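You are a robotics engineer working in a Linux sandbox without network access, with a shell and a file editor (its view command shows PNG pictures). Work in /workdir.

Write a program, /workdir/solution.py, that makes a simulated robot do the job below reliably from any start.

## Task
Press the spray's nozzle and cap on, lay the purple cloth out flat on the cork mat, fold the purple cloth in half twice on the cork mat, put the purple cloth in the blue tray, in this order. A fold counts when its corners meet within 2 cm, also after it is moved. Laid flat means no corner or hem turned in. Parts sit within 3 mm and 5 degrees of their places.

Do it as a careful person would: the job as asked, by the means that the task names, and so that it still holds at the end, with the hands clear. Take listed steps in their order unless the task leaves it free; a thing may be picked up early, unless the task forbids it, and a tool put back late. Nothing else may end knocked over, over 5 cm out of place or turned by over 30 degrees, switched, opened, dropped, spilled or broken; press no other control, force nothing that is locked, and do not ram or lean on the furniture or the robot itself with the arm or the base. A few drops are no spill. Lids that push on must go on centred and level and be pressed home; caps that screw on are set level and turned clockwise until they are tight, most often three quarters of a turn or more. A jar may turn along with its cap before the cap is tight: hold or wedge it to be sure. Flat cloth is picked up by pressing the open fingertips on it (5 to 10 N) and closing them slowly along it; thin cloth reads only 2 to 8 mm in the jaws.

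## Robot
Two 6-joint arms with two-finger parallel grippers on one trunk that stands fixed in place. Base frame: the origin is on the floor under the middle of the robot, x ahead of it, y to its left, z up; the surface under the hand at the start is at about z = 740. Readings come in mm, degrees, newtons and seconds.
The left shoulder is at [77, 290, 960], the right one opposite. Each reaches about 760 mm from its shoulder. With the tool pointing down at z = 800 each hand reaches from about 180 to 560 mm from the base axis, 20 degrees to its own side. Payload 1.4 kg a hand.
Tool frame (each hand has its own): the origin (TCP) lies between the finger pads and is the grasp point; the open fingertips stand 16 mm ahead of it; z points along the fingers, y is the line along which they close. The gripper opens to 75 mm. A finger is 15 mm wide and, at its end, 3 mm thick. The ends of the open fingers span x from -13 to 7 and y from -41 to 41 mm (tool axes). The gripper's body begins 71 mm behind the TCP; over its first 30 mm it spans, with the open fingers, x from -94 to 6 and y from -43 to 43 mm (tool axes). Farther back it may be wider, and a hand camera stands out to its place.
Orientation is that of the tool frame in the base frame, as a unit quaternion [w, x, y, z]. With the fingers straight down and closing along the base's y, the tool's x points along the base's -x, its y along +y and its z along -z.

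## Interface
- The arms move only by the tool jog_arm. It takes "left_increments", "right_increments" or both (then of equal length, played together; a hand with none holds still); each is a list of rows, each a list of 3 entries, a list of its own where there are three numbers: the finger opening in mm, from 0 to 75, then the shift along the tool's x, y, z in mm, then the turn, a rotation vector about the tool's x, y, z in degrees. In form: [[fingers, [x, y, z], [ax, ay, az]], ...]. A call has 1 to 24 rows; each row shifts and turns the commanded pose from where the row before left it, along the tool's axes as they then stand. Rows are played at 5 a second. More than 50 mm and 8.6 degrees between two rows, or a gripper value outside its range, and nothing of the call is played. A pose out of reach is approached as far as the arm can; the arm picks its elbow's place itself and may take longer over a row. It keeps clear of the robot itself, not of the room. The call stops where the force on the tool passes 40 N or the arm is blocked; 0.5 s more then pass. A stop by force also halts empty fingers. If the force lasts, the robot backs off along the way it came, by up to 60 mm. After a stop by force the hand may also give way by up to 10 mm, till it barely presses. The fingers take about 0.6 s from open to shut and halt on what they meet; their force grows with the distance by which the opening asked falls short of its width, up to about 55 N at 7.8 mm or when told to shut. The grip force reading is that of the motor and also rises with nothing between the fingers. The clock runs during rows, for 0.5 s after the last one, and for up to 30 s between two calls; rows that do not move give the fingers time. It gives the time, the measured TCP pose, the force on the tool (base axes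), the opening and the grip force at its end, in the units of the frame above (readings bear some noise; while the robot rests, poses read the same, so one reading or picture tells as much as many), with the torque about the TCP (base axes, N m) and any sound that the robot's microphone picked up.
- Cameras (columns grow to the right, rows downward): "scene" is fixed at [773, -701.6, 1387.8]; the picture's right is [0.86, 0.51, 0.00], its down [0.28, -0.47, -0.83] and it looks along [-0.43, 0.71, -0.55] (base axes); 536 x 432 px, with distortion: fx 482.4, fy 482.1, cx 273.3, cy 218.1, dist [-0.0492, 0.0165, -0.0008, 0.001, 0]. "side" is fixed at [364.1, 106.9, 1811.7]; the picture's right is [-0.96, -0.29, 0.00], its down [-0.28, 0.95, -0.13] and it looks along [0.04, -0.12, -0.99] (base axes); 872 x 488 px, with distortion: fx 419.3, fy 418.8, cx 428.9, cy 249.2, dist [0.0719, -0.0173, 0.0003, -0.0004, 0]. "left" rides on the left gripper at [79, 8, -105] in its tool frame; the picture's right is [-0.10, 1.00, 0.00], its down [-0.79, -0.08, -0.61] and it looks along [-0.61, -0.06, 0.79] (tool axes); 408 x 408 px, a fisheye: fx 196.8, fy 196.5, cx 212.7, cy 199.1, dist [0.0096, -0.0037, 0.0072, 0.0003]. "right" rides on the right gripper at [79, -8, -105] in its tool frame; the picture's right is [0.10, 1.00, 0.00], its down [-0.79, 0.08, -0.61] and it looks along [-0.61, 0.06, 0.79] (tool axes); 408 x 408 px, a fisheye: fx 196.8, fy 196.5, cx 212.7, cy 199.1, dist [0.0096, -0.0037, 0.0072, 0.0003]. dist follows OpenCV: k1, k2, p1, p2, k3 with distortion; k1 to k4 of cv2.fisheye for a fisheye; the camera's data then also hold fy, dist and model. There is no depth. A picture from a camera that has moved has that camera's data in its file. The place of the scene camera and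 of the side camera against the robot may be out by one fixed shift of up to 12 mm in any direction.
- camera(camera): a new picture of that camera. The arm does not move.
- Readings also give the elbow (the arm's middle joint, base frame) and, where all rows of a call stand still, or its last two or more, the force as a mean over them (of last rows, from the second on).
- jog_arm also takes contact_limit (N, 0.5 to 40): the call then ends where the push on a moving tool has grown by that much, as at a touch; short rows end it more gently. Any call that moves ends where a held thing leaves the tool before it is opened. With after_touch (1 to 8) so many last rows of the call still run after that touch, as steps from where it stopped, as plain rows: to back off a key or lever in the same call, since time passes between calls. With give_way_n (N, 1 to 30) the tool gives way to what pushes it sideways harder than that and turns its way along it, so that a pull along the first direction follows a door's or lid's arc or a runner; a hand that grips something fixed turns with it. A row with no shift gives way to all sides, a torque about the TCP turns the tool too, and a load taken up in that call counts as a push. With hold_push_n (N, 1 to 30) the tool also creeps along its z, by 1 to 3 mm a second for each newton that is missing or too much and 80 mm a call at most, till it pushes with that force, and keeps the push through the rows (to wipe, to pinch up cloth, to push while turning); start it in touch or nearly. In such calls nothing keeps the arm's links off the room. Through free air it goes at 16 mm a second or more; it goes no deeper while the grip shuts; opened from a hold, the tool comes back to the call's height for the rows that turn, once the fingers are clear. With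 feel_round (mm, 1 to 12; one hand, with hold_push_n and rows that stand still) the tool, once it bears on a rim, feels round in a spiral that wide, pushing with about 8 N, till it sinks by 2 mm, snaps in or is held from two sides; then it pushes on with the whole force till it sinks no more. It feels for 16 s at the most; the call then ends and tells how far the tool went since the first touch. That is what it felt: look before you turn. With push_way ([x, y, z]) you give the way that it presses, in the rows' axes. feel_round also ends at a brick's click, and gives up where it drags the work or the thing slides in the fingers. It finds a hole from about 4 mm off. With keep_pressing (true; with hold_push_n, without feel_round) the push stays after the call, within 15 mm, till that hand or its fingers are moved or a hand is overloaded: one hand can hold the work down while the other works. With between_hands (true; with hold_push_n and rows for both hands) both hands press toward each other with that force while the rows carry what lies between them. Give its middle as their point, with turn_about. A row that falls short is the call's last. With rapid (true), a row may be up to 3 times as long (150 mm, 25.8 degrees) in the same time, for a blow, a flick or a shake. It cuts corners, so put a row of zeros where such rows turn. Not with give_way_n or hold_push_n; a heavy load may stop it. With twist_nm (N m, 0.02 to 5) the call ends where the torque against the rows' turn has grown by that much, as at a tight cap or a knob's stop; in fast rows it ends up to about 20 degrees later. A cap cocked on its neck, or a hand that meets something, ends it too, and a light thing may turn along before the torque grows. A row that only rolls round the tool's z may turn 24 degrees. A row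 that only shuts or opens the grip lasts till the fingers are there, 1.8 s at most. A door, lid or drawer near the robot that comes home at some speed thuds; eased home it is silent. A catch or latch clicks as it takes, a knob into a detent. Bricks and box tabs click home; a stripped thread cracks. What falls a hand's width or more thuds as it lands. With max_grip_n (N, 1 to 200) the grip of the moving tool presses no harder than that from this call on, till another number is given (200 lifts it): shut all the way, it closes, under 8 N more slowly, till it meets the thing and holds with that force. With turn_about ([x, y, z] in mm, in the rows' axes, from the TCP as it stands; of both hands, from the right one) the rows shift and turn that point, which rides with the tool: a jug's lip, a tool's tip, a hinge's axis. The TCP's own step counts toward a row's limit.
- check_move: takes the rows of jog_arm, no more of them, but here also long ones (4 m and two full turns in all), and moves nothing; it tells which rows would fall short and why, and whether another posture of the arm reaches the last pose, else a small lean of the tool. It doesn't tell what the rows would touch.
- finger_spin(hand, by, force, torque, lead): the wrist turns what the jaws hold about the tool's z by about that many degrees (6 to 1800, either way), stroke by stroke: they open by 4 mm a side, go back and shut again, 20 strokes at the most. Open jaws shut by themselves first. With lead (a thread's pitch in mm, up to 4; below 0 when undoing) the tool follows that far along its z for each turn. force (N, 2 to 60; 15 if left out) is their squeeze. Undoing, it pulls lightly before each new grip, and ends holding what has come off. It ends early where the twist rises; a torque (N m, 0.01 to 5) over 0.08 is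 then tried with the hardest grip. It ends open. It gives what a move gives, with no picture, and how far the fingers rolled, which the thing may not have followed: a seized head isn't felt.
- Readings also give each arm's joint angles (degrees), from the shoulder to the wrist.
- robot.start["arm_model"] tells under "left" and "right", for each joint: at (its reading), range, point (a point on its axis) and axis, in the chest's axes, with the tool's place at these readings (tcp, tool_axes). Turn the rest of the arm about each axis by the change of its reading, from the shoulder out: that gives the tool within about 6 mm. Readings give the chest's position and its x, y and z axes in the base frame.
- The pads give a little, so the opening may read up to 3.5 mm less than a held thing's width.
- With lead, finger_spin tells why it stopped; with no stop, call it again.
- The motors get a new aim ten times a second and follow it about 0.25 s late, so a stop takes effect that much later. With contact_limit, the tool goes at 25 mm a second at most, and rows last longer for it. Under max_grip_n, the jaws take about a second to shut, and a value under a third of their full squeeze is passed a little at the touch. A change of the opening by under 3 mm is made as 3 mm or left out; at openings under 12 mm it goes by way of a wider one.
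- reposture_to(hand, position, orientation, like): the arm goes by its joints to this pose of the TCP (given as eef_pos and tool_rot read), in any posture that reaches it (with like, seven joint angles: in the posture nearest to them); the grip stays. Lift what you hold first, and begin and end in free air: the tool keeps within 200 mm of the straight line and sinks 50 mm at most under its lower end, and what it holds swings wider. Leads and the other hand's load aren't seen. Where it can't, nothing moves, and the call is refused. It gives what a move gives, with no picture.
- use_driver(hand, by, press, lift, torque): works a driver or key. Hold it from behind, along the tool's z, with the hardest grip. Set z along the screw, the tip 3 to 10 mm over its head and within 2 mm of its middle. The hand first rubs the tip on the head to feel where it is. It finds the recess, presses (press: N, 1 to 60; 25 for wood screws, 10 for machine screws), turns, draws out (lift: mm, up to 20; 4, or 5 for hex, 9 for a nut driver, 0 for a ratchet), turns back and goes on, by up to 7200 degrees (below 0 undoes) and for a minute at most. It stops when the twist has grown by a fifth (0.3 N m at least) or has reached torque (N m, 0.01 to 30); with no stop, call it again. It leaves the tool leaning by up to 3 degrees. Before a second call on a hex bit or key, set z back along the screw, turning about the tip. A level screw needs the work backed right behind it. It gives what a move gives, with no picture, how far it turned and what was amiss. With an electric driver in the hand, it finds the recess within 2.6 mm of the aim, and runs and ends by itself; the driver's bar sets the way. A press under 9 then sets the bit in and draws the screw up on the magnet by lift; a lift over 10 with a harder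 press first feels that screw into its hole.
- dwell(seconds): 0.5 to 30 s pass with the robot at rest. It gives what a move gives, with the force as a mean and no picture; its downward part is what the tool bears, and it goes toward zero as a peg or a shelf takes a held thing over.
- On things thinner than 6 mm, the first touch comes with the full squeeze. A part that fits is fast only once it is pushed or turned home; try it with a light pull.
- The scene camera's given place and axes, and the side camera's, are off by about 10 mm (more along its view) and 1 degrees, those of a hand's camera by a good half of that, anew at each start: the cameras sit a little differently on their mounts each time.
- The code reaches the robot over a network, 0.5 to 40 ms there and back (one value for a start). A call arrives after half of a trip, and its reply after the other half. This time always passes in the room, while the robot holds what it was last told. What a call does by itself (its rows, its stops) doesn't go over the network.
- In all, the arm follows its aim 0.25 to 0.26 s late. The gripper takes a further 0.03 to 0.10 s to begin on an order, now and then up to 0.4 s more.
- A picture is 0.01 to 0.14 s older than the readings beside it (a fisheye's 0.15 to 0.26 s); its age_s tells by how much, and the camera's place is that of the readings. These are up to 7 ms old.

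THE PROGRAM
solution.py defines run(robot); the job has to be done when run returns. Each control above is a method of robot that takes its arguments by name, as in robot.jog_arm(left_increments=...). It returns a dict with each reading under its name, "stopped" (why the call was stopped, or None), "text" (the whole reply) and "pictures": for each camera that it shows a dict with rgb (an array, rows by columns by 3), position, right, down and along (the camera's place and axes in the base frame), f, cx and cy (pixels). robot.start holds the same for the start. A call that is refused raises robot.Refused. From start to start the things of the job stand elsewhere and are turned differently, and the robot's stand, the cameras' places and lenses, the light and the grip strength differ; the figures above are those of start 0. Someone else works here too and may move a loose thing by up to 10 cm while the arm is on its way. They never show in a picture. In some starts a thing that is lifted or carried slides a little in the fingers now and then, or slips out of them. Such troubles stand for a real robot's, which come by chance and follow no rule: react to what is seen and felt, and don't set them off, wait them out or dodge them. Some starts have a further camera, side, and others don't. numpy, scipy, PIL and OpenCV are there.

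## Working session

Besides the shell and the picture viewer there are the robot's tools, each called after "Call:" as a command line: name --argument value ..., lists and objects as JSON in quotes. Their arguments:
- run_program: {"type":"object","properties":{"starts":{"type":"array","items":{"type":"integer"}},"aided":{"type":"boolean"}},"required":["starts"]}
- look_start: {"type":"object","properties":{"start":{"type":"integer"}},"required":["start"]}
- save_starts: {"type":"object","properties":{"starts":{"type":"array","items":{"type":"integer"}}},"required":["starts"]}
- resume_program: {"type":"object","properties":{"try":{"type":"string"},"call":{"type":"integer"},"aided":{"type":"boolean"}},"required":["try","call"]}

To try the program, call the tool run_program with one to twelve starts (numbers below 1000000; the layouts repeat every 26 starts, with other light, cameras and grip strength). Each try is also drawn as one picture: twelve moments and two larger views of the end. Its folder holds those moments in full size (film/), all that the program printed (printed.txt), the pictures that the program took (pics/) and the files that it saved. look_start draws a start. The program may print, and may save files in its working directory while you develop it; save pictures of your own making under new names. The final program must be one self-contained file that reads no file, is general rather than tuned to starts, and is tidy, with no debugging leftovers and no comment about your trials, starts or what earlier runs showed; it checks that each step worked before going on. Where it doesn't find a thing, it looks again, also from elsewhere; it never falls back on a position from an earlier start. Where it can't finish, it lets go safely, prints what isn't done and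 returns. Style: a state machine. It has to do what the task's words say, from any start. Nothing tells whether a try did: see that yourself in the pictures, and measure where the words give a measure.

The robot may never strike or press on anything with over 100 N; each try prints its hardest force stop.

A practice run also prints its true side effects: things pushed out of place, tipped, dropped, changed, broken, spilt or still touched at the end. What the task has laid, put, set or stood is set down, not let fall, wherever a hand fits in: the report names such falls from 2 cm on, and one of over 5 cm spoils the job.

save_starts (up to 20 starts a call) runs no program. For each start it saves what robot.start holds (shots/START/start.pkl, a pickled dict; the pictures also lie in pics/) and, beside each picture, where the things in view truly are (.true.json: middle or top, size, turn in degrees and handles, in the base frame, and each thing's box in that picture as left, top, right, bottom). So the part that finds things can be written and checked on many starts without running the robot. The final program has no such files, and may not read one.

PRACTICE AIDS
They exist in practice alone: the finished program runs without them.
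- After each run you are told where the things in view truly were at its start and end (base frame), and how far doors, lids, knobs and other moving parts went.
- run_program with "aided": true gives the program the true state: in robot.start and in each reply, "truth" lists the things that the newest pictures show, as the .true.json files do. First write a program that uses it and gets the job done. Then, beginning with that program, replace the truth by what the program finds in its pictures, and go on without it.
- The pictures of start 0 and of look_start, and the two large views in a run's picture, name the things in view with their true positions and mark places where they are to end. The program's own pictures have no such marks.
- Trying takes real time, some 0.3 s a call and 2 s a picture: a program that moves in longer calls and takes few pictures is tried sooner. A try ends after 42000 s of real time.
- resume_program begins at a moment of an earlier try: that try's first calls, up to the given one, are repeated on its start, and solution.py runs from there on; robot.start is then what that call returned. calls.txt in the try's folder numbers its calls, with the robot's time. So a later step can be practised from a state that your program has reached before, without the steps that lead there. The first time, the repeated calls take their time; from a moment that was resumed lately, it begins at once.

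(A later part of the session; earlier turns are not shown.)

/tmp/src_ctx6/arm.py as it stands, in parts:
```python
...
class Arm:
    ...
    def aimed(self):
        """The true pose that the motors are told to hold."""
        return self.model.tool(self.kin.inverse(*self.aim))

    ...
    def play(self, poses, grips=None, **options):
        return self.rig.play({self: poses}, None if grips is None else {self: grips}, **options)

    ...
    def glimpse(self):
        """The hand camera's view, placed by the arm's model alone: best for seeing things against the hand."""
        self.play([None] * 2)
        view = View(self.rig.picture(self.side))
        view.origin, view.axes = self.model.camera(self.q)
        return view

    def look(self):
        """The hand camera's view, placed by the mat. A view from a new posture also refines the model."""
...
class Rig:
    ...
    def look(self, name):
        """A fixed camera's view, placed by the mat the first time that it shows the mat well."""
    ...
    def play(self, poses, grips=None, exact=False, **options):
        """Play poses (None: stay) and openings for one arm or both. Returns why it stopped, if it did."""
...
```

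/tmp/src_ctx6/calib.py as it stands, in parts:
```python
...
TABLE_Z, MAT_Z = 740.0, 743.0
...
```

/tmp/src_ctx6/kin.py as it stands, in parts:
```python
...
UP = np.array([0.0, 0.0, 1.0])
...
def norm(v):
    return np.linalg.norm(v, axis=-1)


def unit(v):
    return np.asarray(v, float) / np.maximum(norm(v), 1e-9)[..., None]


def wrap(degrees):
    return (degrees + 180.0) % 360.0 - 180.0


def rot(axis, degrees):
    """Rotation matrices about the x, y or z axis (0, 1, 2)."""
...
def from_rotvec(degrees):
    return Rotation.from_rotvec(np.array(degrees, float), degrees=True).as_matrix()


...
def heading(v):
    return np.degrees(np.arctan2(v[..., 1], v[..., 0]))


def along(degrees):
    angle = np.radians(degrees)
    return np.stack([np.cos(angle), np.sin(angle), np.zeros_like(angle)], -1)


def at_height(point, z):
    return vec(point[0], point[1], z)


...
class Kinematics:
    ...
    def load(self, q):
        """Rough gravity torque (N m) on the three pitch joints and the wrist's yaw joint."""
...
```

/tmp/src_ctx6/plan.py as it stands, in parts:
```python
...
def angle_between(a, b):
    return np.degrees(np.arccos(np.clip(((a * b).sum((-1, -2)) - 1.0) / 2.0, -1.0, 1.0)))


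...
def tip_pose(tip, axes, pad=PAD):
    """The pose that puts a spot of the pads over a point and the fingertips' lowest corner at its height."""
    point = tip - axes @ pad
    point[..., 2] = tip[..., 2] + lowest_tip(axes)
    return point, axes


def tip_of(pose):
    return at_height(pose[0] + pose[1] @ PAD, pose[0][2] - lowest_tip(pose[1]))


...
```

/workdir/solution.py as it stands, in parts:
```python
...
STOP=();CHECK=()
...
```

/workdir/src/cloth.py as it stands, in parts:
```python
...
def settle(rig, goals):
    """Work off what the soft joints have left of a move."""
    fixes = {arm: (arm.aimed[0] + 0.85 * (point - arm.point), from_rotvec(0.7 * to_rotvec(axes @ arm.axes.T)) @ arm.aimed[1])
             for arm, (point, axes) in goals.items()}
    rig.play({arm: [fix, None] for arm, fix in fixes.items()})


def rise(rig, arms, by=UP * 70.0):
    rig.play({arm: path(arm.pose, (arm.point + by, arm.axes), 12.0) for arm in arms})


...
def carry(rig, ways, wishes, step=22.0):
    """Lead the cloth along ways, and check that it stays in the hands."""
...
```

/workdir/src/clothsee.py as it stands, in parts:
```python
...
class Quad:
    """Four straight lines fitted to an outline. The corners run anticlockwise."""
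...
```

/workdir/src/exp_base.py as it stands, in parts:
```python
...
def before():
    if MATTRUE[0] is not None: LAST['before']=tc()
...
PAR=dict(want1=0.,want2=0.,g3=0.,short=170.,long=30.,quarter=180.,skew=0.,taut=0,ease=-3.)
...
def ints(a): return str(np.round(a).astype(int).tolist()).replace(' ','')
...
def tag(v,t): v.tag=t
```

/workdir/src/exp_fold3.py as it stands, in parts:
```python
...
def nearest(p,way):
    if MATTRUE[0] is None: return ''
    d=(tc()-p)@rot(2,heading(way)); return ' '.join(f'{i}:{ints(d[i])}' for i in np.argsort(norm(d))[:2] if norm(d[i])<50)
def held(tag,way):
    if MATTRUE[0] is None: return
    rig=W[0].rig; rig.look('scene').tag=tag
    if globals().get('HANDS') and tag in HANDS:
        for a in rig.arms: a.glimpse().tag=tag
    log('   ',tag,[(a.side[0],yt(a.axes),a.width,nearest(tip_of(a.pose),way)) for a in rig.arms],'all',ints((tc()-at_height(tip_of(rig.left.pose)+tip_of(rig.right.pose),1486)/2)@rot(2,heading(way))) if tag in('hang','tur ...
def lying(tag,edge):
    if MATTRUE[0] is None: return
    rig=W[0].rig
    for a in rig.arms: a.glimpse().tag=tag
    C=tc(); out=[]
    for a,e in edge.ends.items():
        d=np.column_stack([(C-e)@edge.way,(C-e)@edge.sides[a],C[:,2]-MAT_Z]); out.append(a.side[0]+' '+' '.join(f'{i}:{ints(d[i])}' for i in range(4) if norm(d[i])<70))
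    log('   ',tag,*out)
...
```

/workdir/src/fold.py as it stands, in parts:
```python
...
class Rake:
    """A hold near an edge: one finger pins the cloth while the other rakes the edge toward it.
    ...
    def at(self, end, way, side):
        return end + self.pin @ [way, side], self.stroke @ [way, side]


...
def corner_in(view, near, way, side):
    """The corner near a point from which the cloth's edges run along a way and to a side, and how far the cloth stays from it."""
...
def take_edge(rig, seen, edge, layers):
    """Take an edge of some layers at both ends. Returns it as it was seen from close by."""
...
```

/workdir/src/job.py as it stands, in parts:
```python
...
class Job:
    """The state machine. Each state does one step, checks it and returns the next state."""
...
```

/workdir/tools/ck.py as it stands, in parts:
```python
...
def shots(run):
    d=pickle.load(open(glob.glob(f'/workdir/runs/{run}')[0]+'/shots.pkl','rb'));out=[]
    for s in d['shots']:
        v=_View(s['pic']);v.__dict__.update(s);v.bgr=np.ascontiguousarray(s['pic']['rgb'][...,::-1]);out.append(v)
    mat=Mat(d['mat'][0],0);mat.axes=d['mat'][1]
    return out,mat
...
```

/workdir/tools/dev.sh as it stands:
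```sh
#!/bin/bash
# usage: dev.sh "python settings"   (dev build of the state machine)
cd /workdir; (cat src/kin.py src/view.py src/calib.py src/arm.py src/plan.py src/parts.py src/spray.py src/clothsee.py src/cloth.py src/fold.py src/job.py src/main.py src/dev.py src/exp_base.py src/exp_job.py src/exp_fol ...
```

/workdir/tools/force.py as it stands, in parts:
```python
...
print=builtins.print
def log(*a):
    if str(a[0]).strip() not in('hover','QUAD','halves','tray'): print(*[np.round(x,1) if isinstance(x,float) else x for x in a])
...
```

```bash
cd /workdir; cat src/arm.py src/plan.py src/clothsee.py
```

```text
# ---------------------------------------------------------------- arms

class Failed(Exception):
    """A step did not work; the message says what was seen or felt."""


class GiveUp(Exception):
    """The job cannot be finished; the message says why."""


def path(start, end, step=30.0, turn=7.0):
    """Evenly spaced poses on the straight way from one pose to another, without the first."""
    spin = to_rotvec(start[1].T @ end[1])
    count = int(np.ceil(max(1.0, norm(end[0] - start[0]) / step, norm(spin) / turn)))
    return [(start[0] + (end[0] - start[0]) * k / count, start[1] @ from_rotvec(spin * k / count))
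            for k in range(1, count + 1)]


class Arm:
    """One arm. Its point and axes are the true pose of the tool, as far as the model knows it."""

    LINK_GIVE = vec(0.04, 0.04, 0.05, 0.5, 0.7, 0.7)
    MOTOR_GIVE = vec(0.15, 0.125, 0.125, 1.8, 2.2, 2.5)

    def __init__(self, rig, side, start):
        self.rig, self.side = rig, side
        self.kin = Kinematics(start["arm_model"][side], start["chest position"])
        self.read(start)
        camera = View(start["pictures"][side])
        point, axes = self.aim = self.kin.forward(self.q)
        self.model = TrueArm(self.kin, (axes.T @ (camera.origin - point), axes.T @ camera.axes))
        self.grip = min(self.width, OPEN)
        self.held, self.unloaded = None, []

    def read(self, reply):
        angles = np.delete(np.array(reply[self.side + "_joint angles"], float), 2)
        self.q = self.kin.inverse(np.array(reply[self.side + "_eef_pos"], float), self.kin.forward(angles)[1])
        if np.abs(self.q - angles).max() > 1.0:
            self.q = angles
        self.width = reply[self.side + "_grip_width"]
        self.force = np.array(reply.get(self.side + "_mean force") or reply[self.side + "_ft_force"], float)

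    @property
    def pose(self):
        return self.model.tool(self.q)

    @property
    def point(self):
        return self.pose[0]

    @property
    def axes(self):
        return self.pose[1]

    @property
    def aimed(self):
        """The true pose that the motors are told to hold."""
        return self.model.tool(self.kin.inverse(*self.aim))

    def resync(self, lost, exact=False):
        """Keep the notion of the commanded pose near the measured one: stops and limits change it."""
        point, axes = self.kin.forward(self.q)
        miss, turn = point - self.aim[0], to_rotvec(self.aim[1].T @ axes)
        share = 1.0 if lost else 0.0 if exact else 1.0 if norm(miss) > 20.0 or norm(turn) > 6.0 else 0.15
        self.aim = self.aim[0] + share * miss, self.aim[1] @ from_rotvec(share * turn)

    def margin(self, point, axes):
        return self.kin.margin(self.model.joints(point, axes))

    def rows(self, poses, grips):
        """Rows that take the commanded pose through true poses, and the commanded pose after each."""
        rows, aims = [], [self.aim]
        for pose, grip in zip(poses, grips):
            point, axes = aims[-1]
            goal = aims[-1] if pose is None else self.kin.forward(self.model.joints(*pose))
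            shift, turn = axes.T @ (goal[0] - point), to_rotvec(axes.T @ goal[1])
            shift, turn = shift / max(1.0, norm(shift) / 49.0), turn / max(1.0, norm(turn) / 8.5)
            rows.append([float(np.clip(grip, 0.0, OPEN)), shift.tolist(), turn.tolist()])
            aims.append((point + axes @ shift, axes @ from_rotvec(turn)))
        return rows, aims[1:]

    def play(self, poses, grips=None, **options):
        return self.rig.play({self: poses}, None if grips is None else {self: grips}, **options)

    def move(self, point, axes=None, step=30.0, grip=None, **options):
        start = self.aimed
        poses = path(start, (np.asarray(point, float), start[1] if axes is None else axes), step)
        return self.play(poses, None if grip is None else [grip] * len(poses), **options)

    def shift(self, by, **options):
        return self.move(self.aimed[0] + by, **options)

    def sink(self, goal, axes, most=3.0, step=2.5, onward=False):
        """Go straight down to a point in short steps, or till the push passes most (N), gives way or something snaps.

        Under a push the soft joints would swing the tool aside, so the command leads against that.
        It starts in free air unless it goes onward from a touch. Returns the push, the height and whether it snapped."""
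        self.unloaded = self.unloaded if onward else []
        point, push, peak, snapped = self.point, 3.0 * onward, 0.0, False
        for _ in range(70):
            give = vec(0.0, 0.0, -np.clip(point[2] - goal[2], 0.5, step), 0.0, 0.0, 0.0)
            if push:
                give = self.kin.deflection(self.q, self.LINK_GIVE + self.MOTOR_GIVE)
                give *= -min(3.0, 4.0 / give[2])
            lean = to_rotvec(axes @ self.axes.T) - self.kin.deflection(self.q, self.LINK_GIVE)[3:] * push
            lean *= 0.25 * (norm(lean) > 1.5)
            aside = at_height(goal - point, 0.0) * (0.8 if push else 0.45)
            aimed = self.aimed
            stopped = self.play([(aimed[0] + give[:3] + aside, from_rotvec(give[3:] + lean) @ aimed[1]), None, None], exact=True)
            recent = self.unloaded[-8:] or [self.force[2]]
            push = self.force[2] - np.median(recent)
            if push < np.clip(np.ptp(recent) + 1.5, 3.0, 6.0):
                self.unloaded.append(self.force[2])
                push = 0.0
            point = self.point + self.kin.deflection(self.q, self.LINK_GIVE)[:3] * push
            peak, snapped = max(peak, push), "snap" in str(self.rig.reply.get("heard"))
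            log('      sink', round(push, 1), point - goal, self.force, snapped)
            if snapped or stopped or push > most or peak > max(push + 6.0, 9.0) or point[2] < goal[2] + 0.4:
                break
            if push and norm((point - goal)[:2]) > 7.0:
                break
        return push, point[2], snapped

    def fingers(self, opening, rows=1, **options):
        openings = np.linspace(min(self.width, OPEN), opening, rows + 1)[1:]
        return self.play([None] * rows, openings, **options)

    def glimpse(self):
        """The hand camera's view, placed by the arm's model alone: best for seeing things against the hand."""
        self.play([None] * 2)
        view = View(self.rig.picture(self.side))
        view.origin, view.axes = self.model.camera(self.q)
        return view

    def look(self):
        """The hand camera's view, placed by the mat. A view from a new posture also refines the model."""
        view = self.glimpse()
        if all(np.abs(pose[0] - self.q).max() > 5.0 for pose in self.model.poses):
            self.model.learn(view, self.q, self.width, self.rig.mat)
        view.origin, view.axes = self.model.camera(self.q)
        self.rig.mat.locate(view, (0.25, 1.5))
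        return view


class Rig:
    """The robot: both arms and the fixed cameras."""

    def __init__(self, robot):
        self.robot = robot
        self.left, self.right = self.arms = [Arm(self, side, robot.start) for side in ("left", "right")]
        self.fixed = {name: None for name in ("scene", "side") if name in robot.start["pictures"]}
        self.mat = self.tray = None
        self.posts = {}

    def picture(self, name):
        return self.robot.camera(camera=name)["pictures"][name]

    def look(self, name):
        """A fixed camera's view, placed by the mat the first time that it shows the mat well."""
        view = View(self.picture(name))
        if self.fixed[name] is not None:
            view.origin, view.axes = self.fixed[name]
        elif self.mat.locate(view, (1.0, 15.0)) is not None:
            self.fixed[name] = view.origin, view.axes
        view.placed = self.fixed[name] is not None
        return view

    def play(self, poses, grips=None, exact=False, **options):
        """Play poses (None: stay) and openings for one arm or both. Returns why it stopped, if it did."""
        grips = grips or {}
        count = max(len(p) for p in poses.values())
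        plans = {}
        for arm, way in poses.items():
            openings = list(grips.get(arm, [arm.grip]))
            plans[arm] = arm.rows(list(way) + [None] * (count - len(way)), openings + openings[-1:] * count)
        for first in range(0, count, 24):
            rows = {arm.side + "_increments": plan[0][first:first + 24] for arm, plan in plans.items()}
            self.reply = self.robot.jog_arm(**rows, **options)
            for arm in self.arms:
                arm.read(self.reply)
            for arm, (played, aims) in plans.items():
                last = min(first + 24, count) - 1
                arm.grip, arm.aim = played[last][0], aims[last]
                arm.resync(bool(self.reply["stopped"]) or "hold_push_n" in options, exact)
            if self.reply["stopped"]:
                return self.reply["stopped"]
        return None


# ---------------------------------------------------------------- choosing postures

PAD = vec(2.0, 0.0, 16.0)
HAND_BALLS = np.array([[-14, 20, -25, 14], [-40, 22, -55, 20], [-76, 34, -90, 22], [-20, 34, -90, 22],
                       [-26, 72, -118, 18], [-66, 58, -118, 18]], float)
HAND_BALLS = np.vstack([HAND_BALLS, HAND_BALLS * [1, -1, 1, 1],
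                        [[-44, 0, -150, 48], [-52, 0, -200, 64], [40, 0, -135, 14], [80, 0, -104, 22]]])
BALL_RADII = np.concatenate([HAND_BALLS[:, 3], [40.0, 36.0, 36.0, 36.0, 50.0, 62.0]])
CHEST_X, CHEST_TOP = 165.0, 960.0
# Room round the mat that is not the job's (low and high corner): wall, parts board, repair stand, leaflet.
KEEP_OUT = np.array([[[-900, 480, 0], [900, 900, 2000]], [[-85, -500, 0], [135, -328, 757]],
                     [[-85, -900, 0], [135, -500, 782]], [[162, -900, 0], [360, -353, 1005]]], float)
YAWS, TILTS = (grid.ravel() for grid in np.meshgrid(np.arange(-180.0, 180.0, 7.5), np.arange(-20.0, 76.0, 5.0)))
POSTURES = tool_axes(YAWS, TILTS)
EASINGS = np.array([from_rotvec([x, y, 0.0]) @ rot(2, z) for x in range(-70, 71, 10) for y in range(-70, 71, 10)
                    for z in (-90, -65, -45, -30, -15, 0, 15, 30, 45, 65, 90) if np.hypot(x, y) < 75.0])


def angle_between(a, b):
    return np.degrees(np.arccos(np.clip(((a * b).sum((-1, -2)) - 1.0) / 2.0, -1.0, 1.0)))


def lowest_tip(axes):
    """How far the fingertips reach below the TCP."""
    return -axes[..., 2, 2] * 16.0 + np.maximum(-axes[..., 2, 0] * 7.0, axes[..., 2, 0] * 13.0)


def tip_pose(tip, axes, pad=PAD):
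    """The pose that puts a spot of the pads over a point and the fingertips' lowest corner at its height."""
    point = tip - axes @ pad
    point[..., 2] = tip[..., 2] + lowest_tip(axes)
    return point, axes


def tip_of(pose):
    return at_height(pose[0] + pose[1] @ PAD, pose[0][2] - lowest_tip(pose[1]))


def balls(arm, point, axes):
    """Centres of balls that cover the hand and the forearm."""
    _, elbow, wrist, hand = arm.kin.chain(arm.kin.inverse(point, axes))[:4]
    links = [elbow + (wrist - elbow) * share for share in (0.0, 0.25, 0.5, 0.75, 1.0)] + [(wrist + hand) / 2]
    return np.concatenate([point[..., None, :] + HAND_BALLS[:, :3] @ np.swapaxes(axes, -1, -2), np.stack(links, -2)], -2)


def gap(first, second):
    """The least distance between two sets of balls."""
    squares = (first ** 2).sum(-1)[..., None] + (second ** 2).sum(-1)[..., None, :] - 2.0 * first @ np.swapaxes(second, -1, -2)
    return (np.sqrt(np.abs(squares)) - BALL_RADII[:, None] - BALL_RADII).min((-1, -2))


def headroom(centres, rig, posts=None):
    """The least distance of balls from the bench, the chest, the room kept out of, the tray's rim and upright posts."""
    x, y, z = np.moveaxis(centres, -1, 0)
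    chest = np.hypot(np.maximum(x - CHEST_X, 0.0), np.maximum(z - CHEST_TOP, 0.0))
    room = np.minimum(z - TABLE_Z, chest)
    local = np.concatenate([rig.mat.local(centres), z[..., None]], -1)
    for low, high in KEEP_OUT:
        room = np.minimum(room, norm(np.maximum(np.maximum(low - local, local - high), 0.0)))
    if rig.tray is not None:
        beside = np.abs(np.abs(rig.tray.local(centres)).max(-1) - Tray.HALF)
        room = np.minimum(room, np.hypot(np.maximum(beside - 3.0, 0.0), np.maximum(z - Tray.RIM, 0.0)))
    for place, radius, top in (rig.posts if posts is None else posts).values():
        beside = np.maximum(norm(centres[..., :2] - place[:2]) - radius, 0.0)
        room = np.minimum(room, np.hypot(beside, np.maximum(z - top, 0.0)))
    return (room - BALL_RADII).min(-1)


def strain(arm, point, axes, lifts=(0.0,), spare=3.0, posts=None):
    """A cost for what poses lack of reach and room, also when lifted; 1000 or more if they cannot be taken."""
    cost = 0.0
    for lift in lifts:
        margin = arm.margin(point + UP * lift, axes)
        room = headroom(balls(arm, point + UP * lift, axes), arm.rig, posts)
        cost = cost + 1000.0 * (margin < spare) + 4.0 * np.maximum(8.0 - margin, 0.0)
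        cost = cost + 1000.0 * (room < 2.0) + 2.0 * np.maximum(12.0 - room, 0.0)
    return cost


def best_postures(tips, options, costs, lifts=(0.0,)):
    """The cheapest of each arm's options for its fingertips' spot that keep the arms apart, and the cost of them all."""
    arms = list(tips)
    costs = [costs[arm] + strain(arm, *tip_pose(tips[arm], options[arm]), lifts) for arm in arms]
    order = [np.argsort(cost)[:150] for cost in costs]
    if len(arms) == 1:
        return {arms[0]: options[arms[0]][order[0][0]]}, costs[0].min()
    first, second = (balls(arm, *tip_pose(tips[arm], options[arm][best])) for arm, best in zip(arms, order))
    apart = gap(first[:, None], second[None])
    total = costs[0][order[0]][:, None] + costs[1][order[1]] + 1000.0 * (apart < 30.0) + 4.0 * np.maximum(60.0 - apart, 0.0)
    picks = np.unravel_index(total.argmin(), total.shape)
    return {arm: options[arm][best[pick]] for arm, best, pick in zip(arms, order, picks)}, total.min()


def home(arm):
    """A pose at the arm's own side, clear of the work."""
    return vec(300.0, 290.0 * arm.kin.sign, 1030.0), tool_axes(0.0, 5.0)


def joint_ways(ends, step=35.0):
    """Poses for each arm between two sets of joint angles, in equal numbers of rows, kept from dipping to the bench."""
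    for count in range(1, 200):
        ways = {arm: arm.model.tool(a + (b - a) * np.linspace(0, 1, count + 1)[:, None]) for arm, (a, b) in ends.items()}
        if all(norm(np.diff(points, axis=0)).max() < step and angle_between(axes[1:], axes[:-1]).max() < 7.5
               for points, axes in ways.values()):
            break
    for points, _ in ways.values():
        points[:, 2] = np.maximum(points[:, 2], min(points[0, 2], points[-1, 2], MAT_Z + 110.0))
    return ways


def glide(rig, goals, grips=None):
    """Move hands through free air by their joints, by the shortest route that keeps them clear."""
    now = {arm: arm.kin.inverse(*arm.aim) for arm in rig.arms}
    end = {arm: arm.model.joints(*goals[arm]) if arm in goals else now[arm] for arm in rig.arms}
    rest = {arm: arm.model.joints(*home(arm)) for arm in rig.arms}
    stops = {arm: [(now[arm], now[arm]), (end[arm], end[arm]), (now[arm], end[arm])]
             + [(rest[arm], rest[arm]), (rest[arm], end[arm]), (now[arm], rest[arm])] * (arm in goals) for arm in rig.arms}
    routes = [[now, end]] + [[now, *({rig.left: a, rig.right: b} for a, b in zip(left, right)), end]
                             for left in stops[rig.left] for right in stops[rig.right]]
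    best = None
    for route in sorted(routes, key=lambda r: sum(max(np.abs(a[arm] - b[arm]).max() for arm in a) for a, b in zip(r, r[1:]))):
        legs = [joint_ways({arm: (a[arm], b[arm]) for arm in a}) for a, b in zip(route, route[1:])
                if any(a[arm] is not b[arm] for arm in a)]
        if not legs:
            return None
        ways = {arm: [np.concatenate([leg[arm][k][1:] for leg in legs]) for k in (0, 1)] for arm in rig.arms}
        covers = [balls(arm, *ways[arm]) for arm in rig.arms]
        room = np.min([gap(*covers) - 35.0] + [headroom(cover, rig) for arm, cover in zip(rig.arms, covers) if arm in goals], 0)
        lack = min(15.0, room[0], room[-1]) - 1.0 - room.min()
        if best is None or lack < best[0]:
            best = lack, ways
        if lack <= 0.0:
            break
    if best[0] > 15.0:
        raise Failed("there is no clear way for the arms")
    return rig.play({arm: list(zip(*best[1][arm])) for arm in goals}, grips)


def plan_carry(starts, ways, wishes, step=22.0):
    """Poses that lead fingertips along ways together, each hand as near as it can be to the axes wished for, and their cost."""
    last, poses, worst = starts, {arm: [] for arm in ways}, 0.0
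    for k in range(len(next(iter(ways.values())))):
        tips = {arm: way[k] for arm, way in ways.items()}
        options = {arm: EASINGS @ wishes[arm][k] for arm in ways}
        costs = {arm: angle_between(EASINGS, np.eye(3)) + angle_between(options[arm], last[arm][1]) ** 2 / 60.0 for arm in ways}
        postures, cost = best_postures(tips, options, costs)
        goals, worst = {arm: tip_pose(tips[arm], postures[arm]) for arm in ways}, max(worst, cost)
        count = max(len(path(last[arm], goals[arm], step)) for arm in ways)
        for arm in ways:
            start, spin = tip_of(last[arm]), to_rotvec(last[arm][1].T @ postures[arm])
            poses[arm] += [tip_pose(start + (tips[arm] - start) * share, last[arm][1] @ from_rotvec(spin * share))
                           for share in np.arange(1, count + 1) / count]
        last = goals
    return poses, worst


# ---------------------------------------------------------------- seeing the cloth

SIDE = 297.0


def purple(image):
    """How purple each pixel is, from 0 to 1."""
    red, green, blue = np.moveaxis(image / (image.sum(-1, keepdims=True) + 0.08), -1, 0)
    return np.clip(np.minimum((red + blue) / 2.0 - green, 3.0 * (np.minimum(red, blue) - green)) / 0.075, 0.0, 1.0)


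def bare(image):
    """How surely each pixel shows the bench, the mat or the tray, from 0 to 1."""
    return (1.0 - purple(image)) * ((image.max(-1) > 0.55) | (image[..., 0] > 1.5 * image[..., 2] + 0.05))


class TopMap:
    """A plan of the bench at 1 mm a cell; rows run along x and columns along y."""

    def __init__(self, low, high):
        self.low = np.asarray(low, float)[:2]
        x, y = np.meshgrid(np.arange(low[0], high[0]), np.arange(low[1], high[1]), indexing="ij")
        self.xy = np.stack([x, y], -1)

    def of(self, view, image, z):
        return view.sample(image, np.dstack([self.xy, np.full(self.xy.shape[:2], z)]))


def cloth_map(views, plan, z=MAT_Z + 2.0):
    """Cells that some view shows purple and none shows as bare bench, mat or tray."""
    cloth, ground = (np.max([plan.of(view, kind(view.image), z) for view in views], axis=0) for kind in (purple, bare))
    return (cloth > 0.5) & (ground < 0.5)


class Outline:
    """The cloth's outline on the bench, as points 1 mm apart, with its convex corners."""

    def __init__(self, mask, plan, views):
        self.mask, self.plan, self.views = mask, plan, views
        contour = max(cv2.findContours(mask.astype(np.uint8), cv2.RETR_EXTERNAL, cv2.CHAIN_APPROX_NONE)[0], key=len)
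        points = ndimage.gaussian_filter1d(contour[:, 0, ::-1] + plan.low, 1.5, axis=0, mode="wrap")
        points = np.vstack([points, points[:1]])
        length = np.concatenate([[0.0], np.cumsum(norm(np.diff(points, axis=0)))])
        steps = np.arange(0.0, length[-1], 1.0)
        self.points = np.column_stack([np.interp(steps, length, column) for column in points.T] + [0 * steps + MAT_Z])
        self.area = cv2.contourArea(contour) / SIDE ** 2
        self.centre = at_height(plan.xy[mask].mean(0), MAT_Z)
        if self.turning(20).sum() < 0:
            self.points = self.points[::-1]
        turning = self.turning(22)
        peaks = (turning == ndimage.maximum_filter1d(turning, 41, mode="wrap")) & (turning > 28.0)
        self.corners = [Corner(self, index) for index in np.flatnonzero(peaks)]

    def turning(self, reach):
        ahead = np.roll(self.points, -reach, 0) - self.points
        return wrap(heading(ahead) - heading(np.roll(ahead, reach, 0)))

    def stretch(self, first, last):
        return self.points[np.arange(first, last) % len(self.points)]


class Corner:
    """A convex corner of the outline: its point, its inner angle and the direction into the cloth."""

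    def __init__(self, outline, index):
        self.index = index
        self.point = outline.points[index]
        back, ahead = outline.stretch(index - 40, index - 8)[::-1], outline.stretch(index + 8, index + 40)
        self.sides = [unit(side[16:].mean(0) - side[:16].mean(0)) for side in (back, ahead)]
        self.angle = np.degrees(np.arccos(np.clip(self.sides[0] @ self.sides[1], -1.0, 1.0)))
        self.inward = unit(unit(back.mean(0) - self.point) + unit(ahead.mean(0) - self.point))


class Quad:
    """Four straight lines fitted to an outline. The corners run anticlockwise."""

    def __init__(self, outline):
        points = outline.points
        box = np.pad(cv2.boxPoints(cv2.minAreaRect(points[:, :2].astype(np.float32))), [(0, 0), (0, 1)], constant_values=MAT_Z)
        corners = box[np.argsort(heading(box - box.mean(0)))].astype(float)
        for _ in range(4):
            ways = np.roll(corners, -1, 0) - corners
            share = ((points[:, None] - corners) * ways).sum(-1) / norm(ways) ** 2
            off = np.cross(points[:, None] - corners, unit(ways))[..., 2]
            lines = []
            for k in range(4):
                near = (np.abs(off).argmin(1) == k) & (np.abs(share[:, k] - 0.5) < 0.42)
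                slope, shift = np.polyfit(share[near, k], off[near, k], 1) if near.sum() > 20 else (0.0, 0.0)
                out = np.cross(unit(ways[k]), UP)
                lines.append((corners[k] + shift * out, ways[k] + slope * out))
            corners = np.array([p + u * np.cross(q - p, v)[2] / np.cross(u, v)[2] for (p, u), (q, v) in zip(lines[-1:] + lines, lines)])
        self.corners, self.centre = corners, corners.mean(0)
        self.ways = np.roll(corners, -1, 0) - corners
        self.sides = norm(self.ways)
        self.gaps = norm(points[:, None] - corners).min(0)
        self.wobble = np.abs(off).min(1).max()


def reach_of(view, point, way, aside):
    """How far the cloth reaches from a point near its middle along a way, on lines moved aside by up to a vector."""
    steps = np.arange(85.0, 200.0, 0.5)
    points = point + steps[:, None] * way + np.linspace(0.0, 1.0, 7)[:, None, None] * aside
    red, _, blue = np.moveaxis(view.image, -1, 0)
    cork = view.sample((red - blue) / (red + blue + 0.05), points) > 0.12
    bench = view.sample(bare(view.image), points) > 0.85
    return float(np.median(steps[(cork | bench).argmax(1)]))


class Tray:
    """The blue tray: a square with a low rim."""

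    HALF, FLOOR, RIM = 108.0, 744.0, 770.0

    def __init__(self, centre, yaw):
        self.centre, self.axes = at_height(centre, self.FLOOR), rot(2, yaw)

    @classmethod
    def find(cls, views, mat):
        """The tray, if the views together show all of it."""
        plan = TopMap(mat.centre - [250.0, 100.0, 0.0], mat.centre + [480.0, 620.0, 0.0])
        mask = np.zeros(plan.xy.shape[:2], bool)
        for view in views:
            red, green, blue = np.moveaxis(view.image / (view.image.sum(-1, keepdims=True) + 0.1), -1, 0)
            shown = ((green - red > 0.05) & (blue - green > 0.06)).astype(np.float32)
            mask |= (plan.of(view, shown, cls.FLOOR) > 0.5) & (plan.of(view, shown, cls.RIM) > 0.5)
        patches = blobs(mask, 5000)
        if not patches:
            return None
        centre, sides, yaw = cv2.minAreaRect(plan.xy[patches[0]].astype(np.float32))
        log('   tray', np.array(centre) - mat.centre[:2], np.array(sides), yaw)
        return cls(centre, (yaw + 45.0) % 90.0 - 45.0) if np.abs(np.array(sides) - 2.0 * cls.HALF).max() < 22.0 else None

    def local(self, points):
        return ((points - self.centre) @ self.axes)[..., :2]
```

```bash
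cd /workdir
cat tools/force.py; cat tools/seq.py | head -40; grep -n "def tool_axes" -A12 src/kin.py; tools/py - <<'E'
import pickle,glob
d=pickle.load(open(glob.glob('runs/052*/shots.pkl')[0],'rb'))
print([t for n,t in d['shots'][-1]['truth'].items() if 'cloth' in n])
E
```

```text
# usage: force.py layout state flat|strip|stripx|quarter [PAR overrides]  : one state against the fake robot
exec(open('/workdir/tools/fake.py').read())
import sys
print=builtins.print
def log(*a):
    if str(a[0]).strip() not in('hover','QUAD','halves','tray'): print(*[np.round(x,1) if isinstance(x,float) else x for x in a])
def rel(tag,arms,way,wish): print('   ',tag,int(angle_between(arms[0].axes,wish)),end='')
def show(*a): pass
def spy(t): pass
def mark(*a): pass
def rect(c,hx,hy,yaw=0): return (np.array([[hx,hy],[-hx,hy],[-hx,-hy],[hx,-hy]])@rot(2,yaw)[:2,:2].T+c[:2])
if len(sys.argv)>4: PAR.update(eval(sys.argv[4]))
for n in map(int,sys.argv[1].split(',')):
    f,job=make(n,[[0,0]]*4); rig=job.rig; m=rig.mat.centre; print('=====',n,m)
    f.poly=dict(flat=rect(work_place(rig)-m,148,148,2),strip=rect(np.clip(vec(460.,-70.,743.)-m,[-8,10,0],[8,10,0]),148,73,-28),s52=rect(vec(452.,-27.,743.)-m,148,73,-28),stripx=rect(vec(-25,0,0),148,73,-2),
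      quarter=rect(vec(max(m[0]-60,PAR['mid2'])-m[0],PAR['y2'],0),73,73,PAR['lane2']))[sys.argv[3]]
    job.rig.tray=Tray(m+[195,330,0],0.); job.seen=survey(rig); step(getattr(job,sys.argv[2]))
# usage: seq.py RUN cols width [tags regex] : tagged scene pictures (cropped about the cloth) and top views, in call order
exec(open('/workdir/tools/ck.py').read())
import re
S,mat=shots(sys.argv[1]); out=[]
for v in S:
    if v.tag and re.search(sys.argv[4] if len(sys.argv)>4 else '.',v.tag):
        if v.fisheye: out.append((v.n,cv2.resize(v.bgr[70:330,80:340],None,fx=2,fy=2,interpolation=cv2.INTER_CUBIC),v.tag)); continue
        m=purple(v.image)>.5; b=blobs(m,100)
        if not b: continue
        ys,xs=np.nonzero(b[0]); u,w=int(xs.mean()),int(ys.mean()); h=85
        im=cv2.copyMakeBorder(v.bgr,h,h,h,h,0)[w:w+2*h,u:u+2*h]; out.append((v.n,cv2.resize(im,None,fx=3,fy=3,interpolation=cv2.INTER_CUBIC),v.tag))
for f in glob.glob(glob.glob('runs/'+sys.argv[1])[0]+'/top_*.png'): out.append((int(f[-8:-4]),cv2.imread(f)[:,20:460],''))
out.sort(key=lambda o:o[0]); out=eval('out'+os.environ.get('SEL',''))
mont([o[1] for o in out],'view/a.png',int(sys.argv[2]),int(sys.argv[3]),[f'{o[0]} {o[2]}' for o in out])
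68:def tool_axes(yaw, tilt, lean=0.0):
69-    """The tool pointing down, tilted forward toward the heading yaw; the jaws close across it."""
70-    return rot(2, yaw) @ rot(0, lean) @ rot(1, -np.asarray(tilt, float)) @ TOOL_DOWN
71-
72-
73-class Kinematics:
74-    """Closed-form model of one arm; joints are yaw, shoulder, elbow, wrist pitch, yaw, roll."""
75-
76-    SHOULDER_OUT, UPPER, FORE, FORE_UP, WRIST = 20.0, 264.0, 245.0, 60.0, 74.0
77-    TCP = vec(44.0, 0.0, 166.3)
78-
79-    def __init__(self, model, chest):
80-        self.base = vec(model["point"][0][0], model["point"][0][1], chest[2])
[{'name': 'purple cloth', 'centre': [455.0, -19.0, 747.0], 'corners': [[294.0, -12.0, 750.0], [551.0, -149.0, 750.0], [616.0, -33.0, 744.0], [364.0, 116.0, 744.0]], 'top_z': 760.0, 'own_corners': [[294.0, -12.0, 750.0], [302.0, -4.0, 756.0], [535.0, -151.0, 753.0], [551.0, -149.0, 750.0]], 'lies_open': 0.5}]
```

```bash
cd /workdir; cat > src/exp_classic.py <<'E'

class Edge(Edge):
    def __init__(self, ends, rakes, toward):
        self.ends, self.rakes = ends, rakes
        a, b = ends.values()
        self.way, self.length = np.cross(unit(a - b), UP), norm(a - b)
        self.way *= np.sign(self.way @ toward)
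        self.sides = dict(zip(ends, (unit(b - a), unit(a - b))))
        self.pins, self.strokes = ({arm: rakes[arm].at(ends[arm], self.way, self.sides[arm])[k] for arm in ends} for k in (0, 1))
        self.opening = max(norm(stroke) for stroke in self.strokes.values())
    def seen_in(self, views):
        found = {arm: corner_in(views[arm], end, self.way, self.sides[arm]) for arm, end in self.ends.items()}
        for arm in found: tag(views[arm], 'corner'); log('   corner', arm.side, ints(rot(2, -heading(self.way)) @ (found[arm][0] - self.ends[arm])), 'gap', round(found[arm][1]), nearest(found[arm][0], self.way))
        return Edge({arm: corner for arm, (corner, _) in found.items()}, self.rakes, self.way)

def edges(rig, quad, way, leftward, rakes):
    side = (np.cross(quad.ways, UP) / quad.sides[:, None] @ way).argmin()
    out = []
    for k, toward in ((side, way), (side + 2, -way)):
        ends = sorted((quad.corners[k % 4], quad.corners[(k + 1) % 4]), key=lambda p: -p @ leftward)
        out.append(Edge(dict(zip(rig.arms, ends)), dict(zip(rig.arms, rakes)), toward))
    return out

def classic(rig, seen, edge, goal, layers):
    arms = rig.arms
    edge = take_edge(rig, seen, edge, layers)
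    way = edge.way; first = {a: a.aimed[1] for a in arms}; first = {a: a.axes for a in arms}
    start = {a: at_height(tip_of(a.pose), MAT_Z) for a in arms}
    if PAR['pull']:
        pull = -way * PAR['pull']
        carry(rig, {a: [start[a] + pull * k / 3 + UP * 22. for k in (.1, 1, 2, 3)] for a in arms}, {a: [first[a]] * 4 for a in arms}, 14.)
        start = {a: p + pull for a, p in start.items()}
        goal = Edge({a: p + pull for a, p in goal.ends.items()}, goal.rakes, goal.way)
        held('pulled', way)
    turn = {a: wrap(heading(goal.strokes[a]) - heading(-edge.strokes[a])) * PAR['yaw'] for a in arms}
    def wish(a, share):
        back = rot(2, turn[a] * share) @ unit(edge.strokes[a])
        return from_rotvec(np.cross(UP, back) * PAR['leanx'] * share) @ rot(2, turn[a] * share) @ first[a]
    def targets(): return {a: goal.pins[a] - unit(goal.strokes[a]) * PAR['overx'] for a in arms}
    def go(stages, step=16.):
        end = targets()
        carry(rig, {a: [start[a] + (end[a] - start[a]) * s + UP * h for s, h, _ in stages] for a in arms}, {a: [wish(a, t) for _, _, t in stages] for a in arms}, step)
    top = PAR['top']
    go([(.04, 30., 0.), (.2, .62 * top, .15), (.42, top, .4)]); held('apex', way)
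    go([(.6, .85 * top, .7), (.78, .55 * top, 1.)]); held('late', way)
    goal = goal.seen_in({a: a.glimpse() for a in arms})
    go([(.9, 32., 1.), (1., PAR['hx'] + layers * 2., 1.)], 10.)
    settle(rig, {a: tip_pose(p + UP * (PAR['hx'] + layers * 2.), a.aimed[1]) for a, p in targets().items()})
    log('   wish', [round(float(angle_between(a.axes, wish(a, 1.)))) for a in arms])
    lying('down', goal); held('down', way)
    for k, (opening, forward, up) in enumerate(PAR['rel']):
        rig.play({a: [(a.aimed[0] + (-unit(goal.strokes[a]) * forward + UP * up) * i / 6., a.aimed[1]) for i in range(1, 7)] for a in arms},
                 {a: np.linspace(a.grip, opening, 7)[1:] for a in arms})
        lying(f'rel{k}', goal)
    rise(rig, arms, UP * 60.); lying('risen', goal); rig.look('scene').tag = 'risen'

def fold_first(self):
    before()
    edge, goal = edges(self.rig, Quad(self.seen), along(PAR['dir']), along(90.), [Rake(*g) for g in PAR['gc']])
    classic(self.rig, self.seen, edge, goal, 1)
    return self.check_first
Job.fold_first = fold_first
PAR.update(dir=0., pull=110., gc=(((24,14),(34,0)),)*2, yaw=1., leanx=0., overx=0., top=115., hx=8., rel=[(50., 15., 4.), (50., 10., 30.)])
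E
FL="NOSPRAY=1;NOREC=1;TMAX=520;STOP=('open_strip','open_square','stow_cloth','fold_second');PAR.update(short=190,quarter=220);Job.on_mat=lambda s,p:True"
EXTRA=src/exp_classic.py tools/dev.sh "$FL"; head -30 tools/fake.py | cut -c1-200; tools/py tools/force.py 3,1 fold_first flat 2>&1 | tail -30; tools/py tools/force.py 3,1 fold_first flat "dict(dir=180.,pull=0,gc=(((19,19),(26,26)),)*2)" 2>&1 | tail -30
```

```text
# kinematic stand-in robot with a flat painted cloth, for catching code errors and unreachable plans
exec(open('/workdir/tools/ck.py').read())
class Fake:
    class Refused(Exception): pass
    def __init__(s,n,poly):
        s.start=pickle.load(open(f'/workdir/shots/{n}/start.pkl','rb')); s.start.pop('truth',None)
        import json
        s.mat=np.array([t for t in json.load(open(f'/workdir/shots/{n}/pics/000_scene.true.json'))['things'] if 'cork' in t['name']][0]['top'])
        s.poly=poly; s.t=0; s.kin={};s.pose={};s.mount={};s.w={}; s.bad=0
        for a in('left','right'):
            s.kin[a]=Kinematics(s.start['arm_model'][a],s.start['chest position'])
            s.pose[a]=s.kin[a].forward(np.delete(np.array(s.start[a+'_joint angles']),2)); v=_View(s.start['pictures'][a])
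            p,A=s.pose[a]; s.mount[a]=A.T@(v.origin-p),A.T@v.axes; s.w[a]=75.
    def jog_arm(s,**k):
        for a in s.kin:
            for g,d,r in k.get(a+'_increments',[]):
                assert norm(np.array(d))<=50 and norm(np.array(r))<=8.6
                p,A=s.pose[a]; s.pose[a]=p+A@d,A@from_rotvec(r); s.w[a]=max(g,2.5) if s.pose[a][0][2]<800 or s.w[a]==2.5 else g
                m=s.kin[a].margin(s.kin[a].inverse(*s.pose[a]))
                if m<-2 and s.bad<s.t: s.bad=s.t+20; print('   FAKE out of reach',a,s.pose[a][0],round(m,1))
            if 'hold_push_n' in k and a+'_increments' in k: s.pose[a]=tip_pose(at_height(tip_of(s.pose[a]),745),s.pose[a][1])
        s.t+=.5+.2*max(len(k.get(a+'_increments',[])) for a in s.kin)
        r=dict(t=s.t,stopped=None,text='')
        for a in s.kin:
            r.update({a+'_joint angles':np.insert(s.kin[a].inverse(*s.pose[a]),2,0),a+'_eef_pos':s.pose[a][0],a+'_grip_width':s.w[a],a+'_ft_force':[0,0,0]})
        return r
    def camera(s,camera):
        pic=dict(s.start['pictures'][camera])
        if camera in s.kin:
            p,A=s.pose[camera]; R=A@s.mount[camera][1]; pic.update(position=p+A@s.mount[camera][0],right=R[:,0],down=R[:,1],along=R[:,2])
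===== 3 [488. -20. 743.]
   postures [(-87, 15), (92, 15)] 23
   corner left [-1,2,0] gap 1 
   corner right [0,-2,0] gap 1 
   scrape [('l', '[2,3,-2]', 2.5, 0), ('r', '[2,-2,-2]', 2.5, 0)]
   corner left [-70,-4,0] gap 1 
   corner right [-70,2,0] gap 1 
   wish [0, 0]
   FAKE out of reach right [ 580.3 -138.3  798.9] -2.6
>> fold_first -> check_first cpu 2.9
===== 1 [538. -70. 743.]
   postures [(-87, 15), (92, 15)] 25
   corner left [0,2,0] gap 1 
   corner right [1,-3,0] gap 1 
   scrape [('l', '[2,4,-3]', 2.5, 0), ('r', '[2,-1,-2]', 2.5, 0)]
   corner left [-70,-2,0] gap 1 
   corner right [-70,2,0] gap 1 
   wish [10, 10]
   FAKE out of reach left [609.4  86.4 773.7] -2.6
>> fold_first -> check_first cpu 2.8
===== 3 [488. -20. 743.]
   postures [(-42, 25), (47, 30)] 20
   corner left [-1,-2,0] gap 1 
   corner right [-1,3,0] gap 1 
   scrape [('l', '[10,-9,-9]', 2.5, 0), ('r', '[11,10,-10]', 2.5, 0)]
   corner left [1,2,0] gap 1 
   corner right [1,-3,0] gap 1 
   wish [0, 15]
>> fold_first -> check_first cpu 2.9
===== 1 [538. -70. 743.]
   postures [(-42, 40), (47, 40)] 43
   corner left [-2,-3,0] gap 1 
   corner right [-1,2,0] gap 1 
   scrape [('l', '[11,-13,-15]', 2.5, 0), ('r', '[12,11,-13]', 2.5, 0)]
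   corner left [2,2,0] gap 3 
   corner right [3,-4,0] gap 1 
   wish [0, 18]
>> fold_first -> check_first cpu 2.6
```

```bash
cd /workdir; cat > /tmp/fl <<'E'
NOSPRAY=1;NOREC=1;TMAX=620;STOP=('open_strip','open_square','stow_cloth','fold_second');PAR.update(short=190,quarter=220);Job.on_mat=lambda s,p:True
E
EXTRA=src/exp_classic.py tools/dev.sh "$(cat /tmp/fl);CHECK=('fold_second',);TAG='k';VARIANTS=[{},dict(dir=180.,pull=0,gc=(((19,19),(26,26)),)*2),dict(gc=(((45,14),(55,0)),)*2,rel=[(70.,25.,4.),(70.,15.,30.)])]"; ls runs | tail -3; ls runs/048_start3 | head
```

```text
058_start3
059_start3
060_start3
calls.pkl
calls.txt
ck_334.3.pkl
ck_391.4.pkl
ck_476.1.pkl
dev.txt
film
film.png
pics
printed.txt
```

Call:
resume_program --try "048_start3" --call 214 --aided true

```text
start 3: the program ran to its end; ended at 383 s after 55 calls; force stops 0; side effects: none; picture: runs/061_start3/film.png
truly, at the start (base frame, mm): screen spray bottle middle [352.0, -407.0, 797.0], turned -98.0 degrees; black spray nozzle middle [435.0, -234.0, 748.0], turned -66.0 degrees; teal spray cap middle [425.0, -281.0, 753.0], turned -25.0 degrees; purple cloth middle [435.0, 336.0, 760.0], its own corners [[512.0, 374.0, 743.0], [502.0, 288.0, 742.0], [373.0, 289.0, 741.0], [401.0, 379.0, 793.0]], 24% lying open; cork mat top [488.0, -20.0, 743.0], turned -90.0 degrees; blue tray top [683.0, 310.0, 744.0], turned -90.0 degrees; new display middle [441.0, -406.0, 755.0], turned -90.0 degrees; cracked display middle [508.0, -557.0, 775.0], turned -90.0 degrees; blue keypad cover middle [508.0, -583.0, 777.0], turned -90.0 degrees; small parts board middle [513.0, -406.0, 746.0], turned -90.0 degrees
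truly, at the end (base frame, mm): screen spray bottle middle [352.0, -407.0, 797.0], turned -98.0 degrees; black spray nozzle middle [435.0, -234.0, 748.0], turned -66.0 degrees; teal spray cap middle [425.0, -281.0, 753.0], turned -25.0 degrees; purple cloth middle [443.0, -8.0, 746.0], its own corners [[520.0, 136.0, 744.0], [510.0, 136.0, 751.0], [509.0, -153.0, 755.0], [514.0, -155.0, 745.0]], 50% lying open; cork mat top [488.0, -20.0, 743.0], turned -90.0 degrees; blue tray top [683.0, 310.0, 744.0], turned -90.0 degrees; new display middle [441.0, -406.0, 755.0], turned -90.0 degrees; small parts board middle [513.0, -406.0, 746.0], turned -90.0 degrees; blue tray middle [683.0, 310.0, 755.0], turned -90.0 degrees
```

Call:
resume_program --try "048_start3" --call 214 --aided true

```text
start 3: the program ran to its end; ended at 381 s after 53 calls; force stops 0; side effects: none; picture: runs/062_start3/film.png
truly, at the start (base frame, mm): screen spray bottle middle [352.0, -407.0, 797.0], turned -98.0 degrees; black spray nozzle middle [435.0, -234.0, 748.0], turned -66.0 degrees; teal spray cap middle [425.0, -281.0, 753.0], turned -25.0 degrees; purple cloth middle [435.0, 336.0, 760.0], its own corners [[512.0, 374.0, 743.0], [502.0, 288.0, 742.0], [373.0, 289.0, 741.0], [401.0, 379.0, 793.0]], 24% lying open; cork mat top [488.0, -20.0, 743.0], turned -90.0 degrees; blue tray top [683.0, 310.0, 744.0], turned -90.0 degrees; new display middle [441.0, -406.0, 755.0], turned -90.0 degrees; cracked display middle [508.0, -557.0, 775.0], turned -90.0 degrees; blue keypad cover middle [508.0, -583.0, 777.0], turned -90.0 degrees; small parts board middle [513.0, -406.0, 746.0], turned -90.0 degrees
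truly, at the end (base frame, mm): screen spray bottle middle [352.0, -407.0, 797.0], turned -98.0 degrees; black spray nozzle middle [435.0, -234.0, 748.0], turned -66.0 degrees; teal spray cap middle [425.0, -281.0, 753.0], turned -25.0 degrees; purple cloth middle [390.0, -8.0, 747.0], its own corners [[339.0, 119.0, 764.0], [327.0, 141.0, 745.0], [322.0, -145.0, 744.0], [336.0, -129.0, 761.0]], 48% lying open; cork mat top [488.0, -20.0, 743.0], turned -90.0 degrees; blue tray top [683.0, 310.0, 744.0], turned -90.0 degrees; new display middle [441.0, -406.0, 755.0], turned -90.0 degrees; small parts board middle [513.0, -406.0, 746.0], turned -90.0 degrees; blue tray middle [683.0, 310.0, 755.0], turned -90.0 degrees
```

Call:
resume_program --try "048_start3" --call 214 --aided true

```text
start 3: the program ran to its end; ended at 382 s after 55 calls; force stops 0; side effects: none; picture: runs/063_start3/film.png
truly, at the start (base frame, mm): screen spray bottle middle [352.0, -407.0, 797.0], turned -98.0 degrees; black spray nozzle middle [435.0, -234.0, 748.0], turned -66.0 degrees; teal spray cap middle [425.0, -281.0, 753.0], turned -25.0 degrees; purple cloth middle [435.0, 336.0, 760.0], its own corners [[512.0, 374.0, 743.0], [502.0, 288.0, 742.0], [373.0, 289.0, 741.0], [401.0, 379.0, 793.0]], 24% lying open; cork mat top [488.0, -20.0, 743.0], turned -90.0 degrees; blue tray top [683.0, 310.0, 744.0], turned -90.0 degrees; new display middle [441.0, -406.0, 755.0], turned -90.0 degrees; cracked display middle [508.0, -557.0, 775.0], turned -90.0 degrees; blue keypad cover middle [508.0, -583.0, 777.0], turned -90.0 degrees; small parts board middle [513.0, -406.0, 746.0], turned -90.0 degrees
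truly, at the end (base frame, mm): screen spray bottle middle [352.0, -407.0, 797.0], turned -98.0 degrees; black spray nozzle middle [435.0, -234.0, 748.0], turned -66.0 degrees; teal spray cap middle [425.0, -281.0, 753.0], turned -25.0 degrees; purple cloth middle [429.0, -3.0, 748.0], its own corners [[502.0, 144.0, 744.0], [455.0, 130.0, 774.0], [487.0, -136.0, 767.0], [502.0, -147.0, 746.0]], 48% lying open; cork mat top [488.0, -20.0, 743.0], turned -90.0 degrees; blue tray top [683.0, 310.0, 744.0], turned -90.0 degrees; new display middle [441.0, -406.0, 755.0], turned -90.0 degrees; small parts board middle [513.0, -406.0, 746.0], turned -90.0 degrees; blue tray middle [683.0, 310.0, 755.0], turned -90.0 degrees
```

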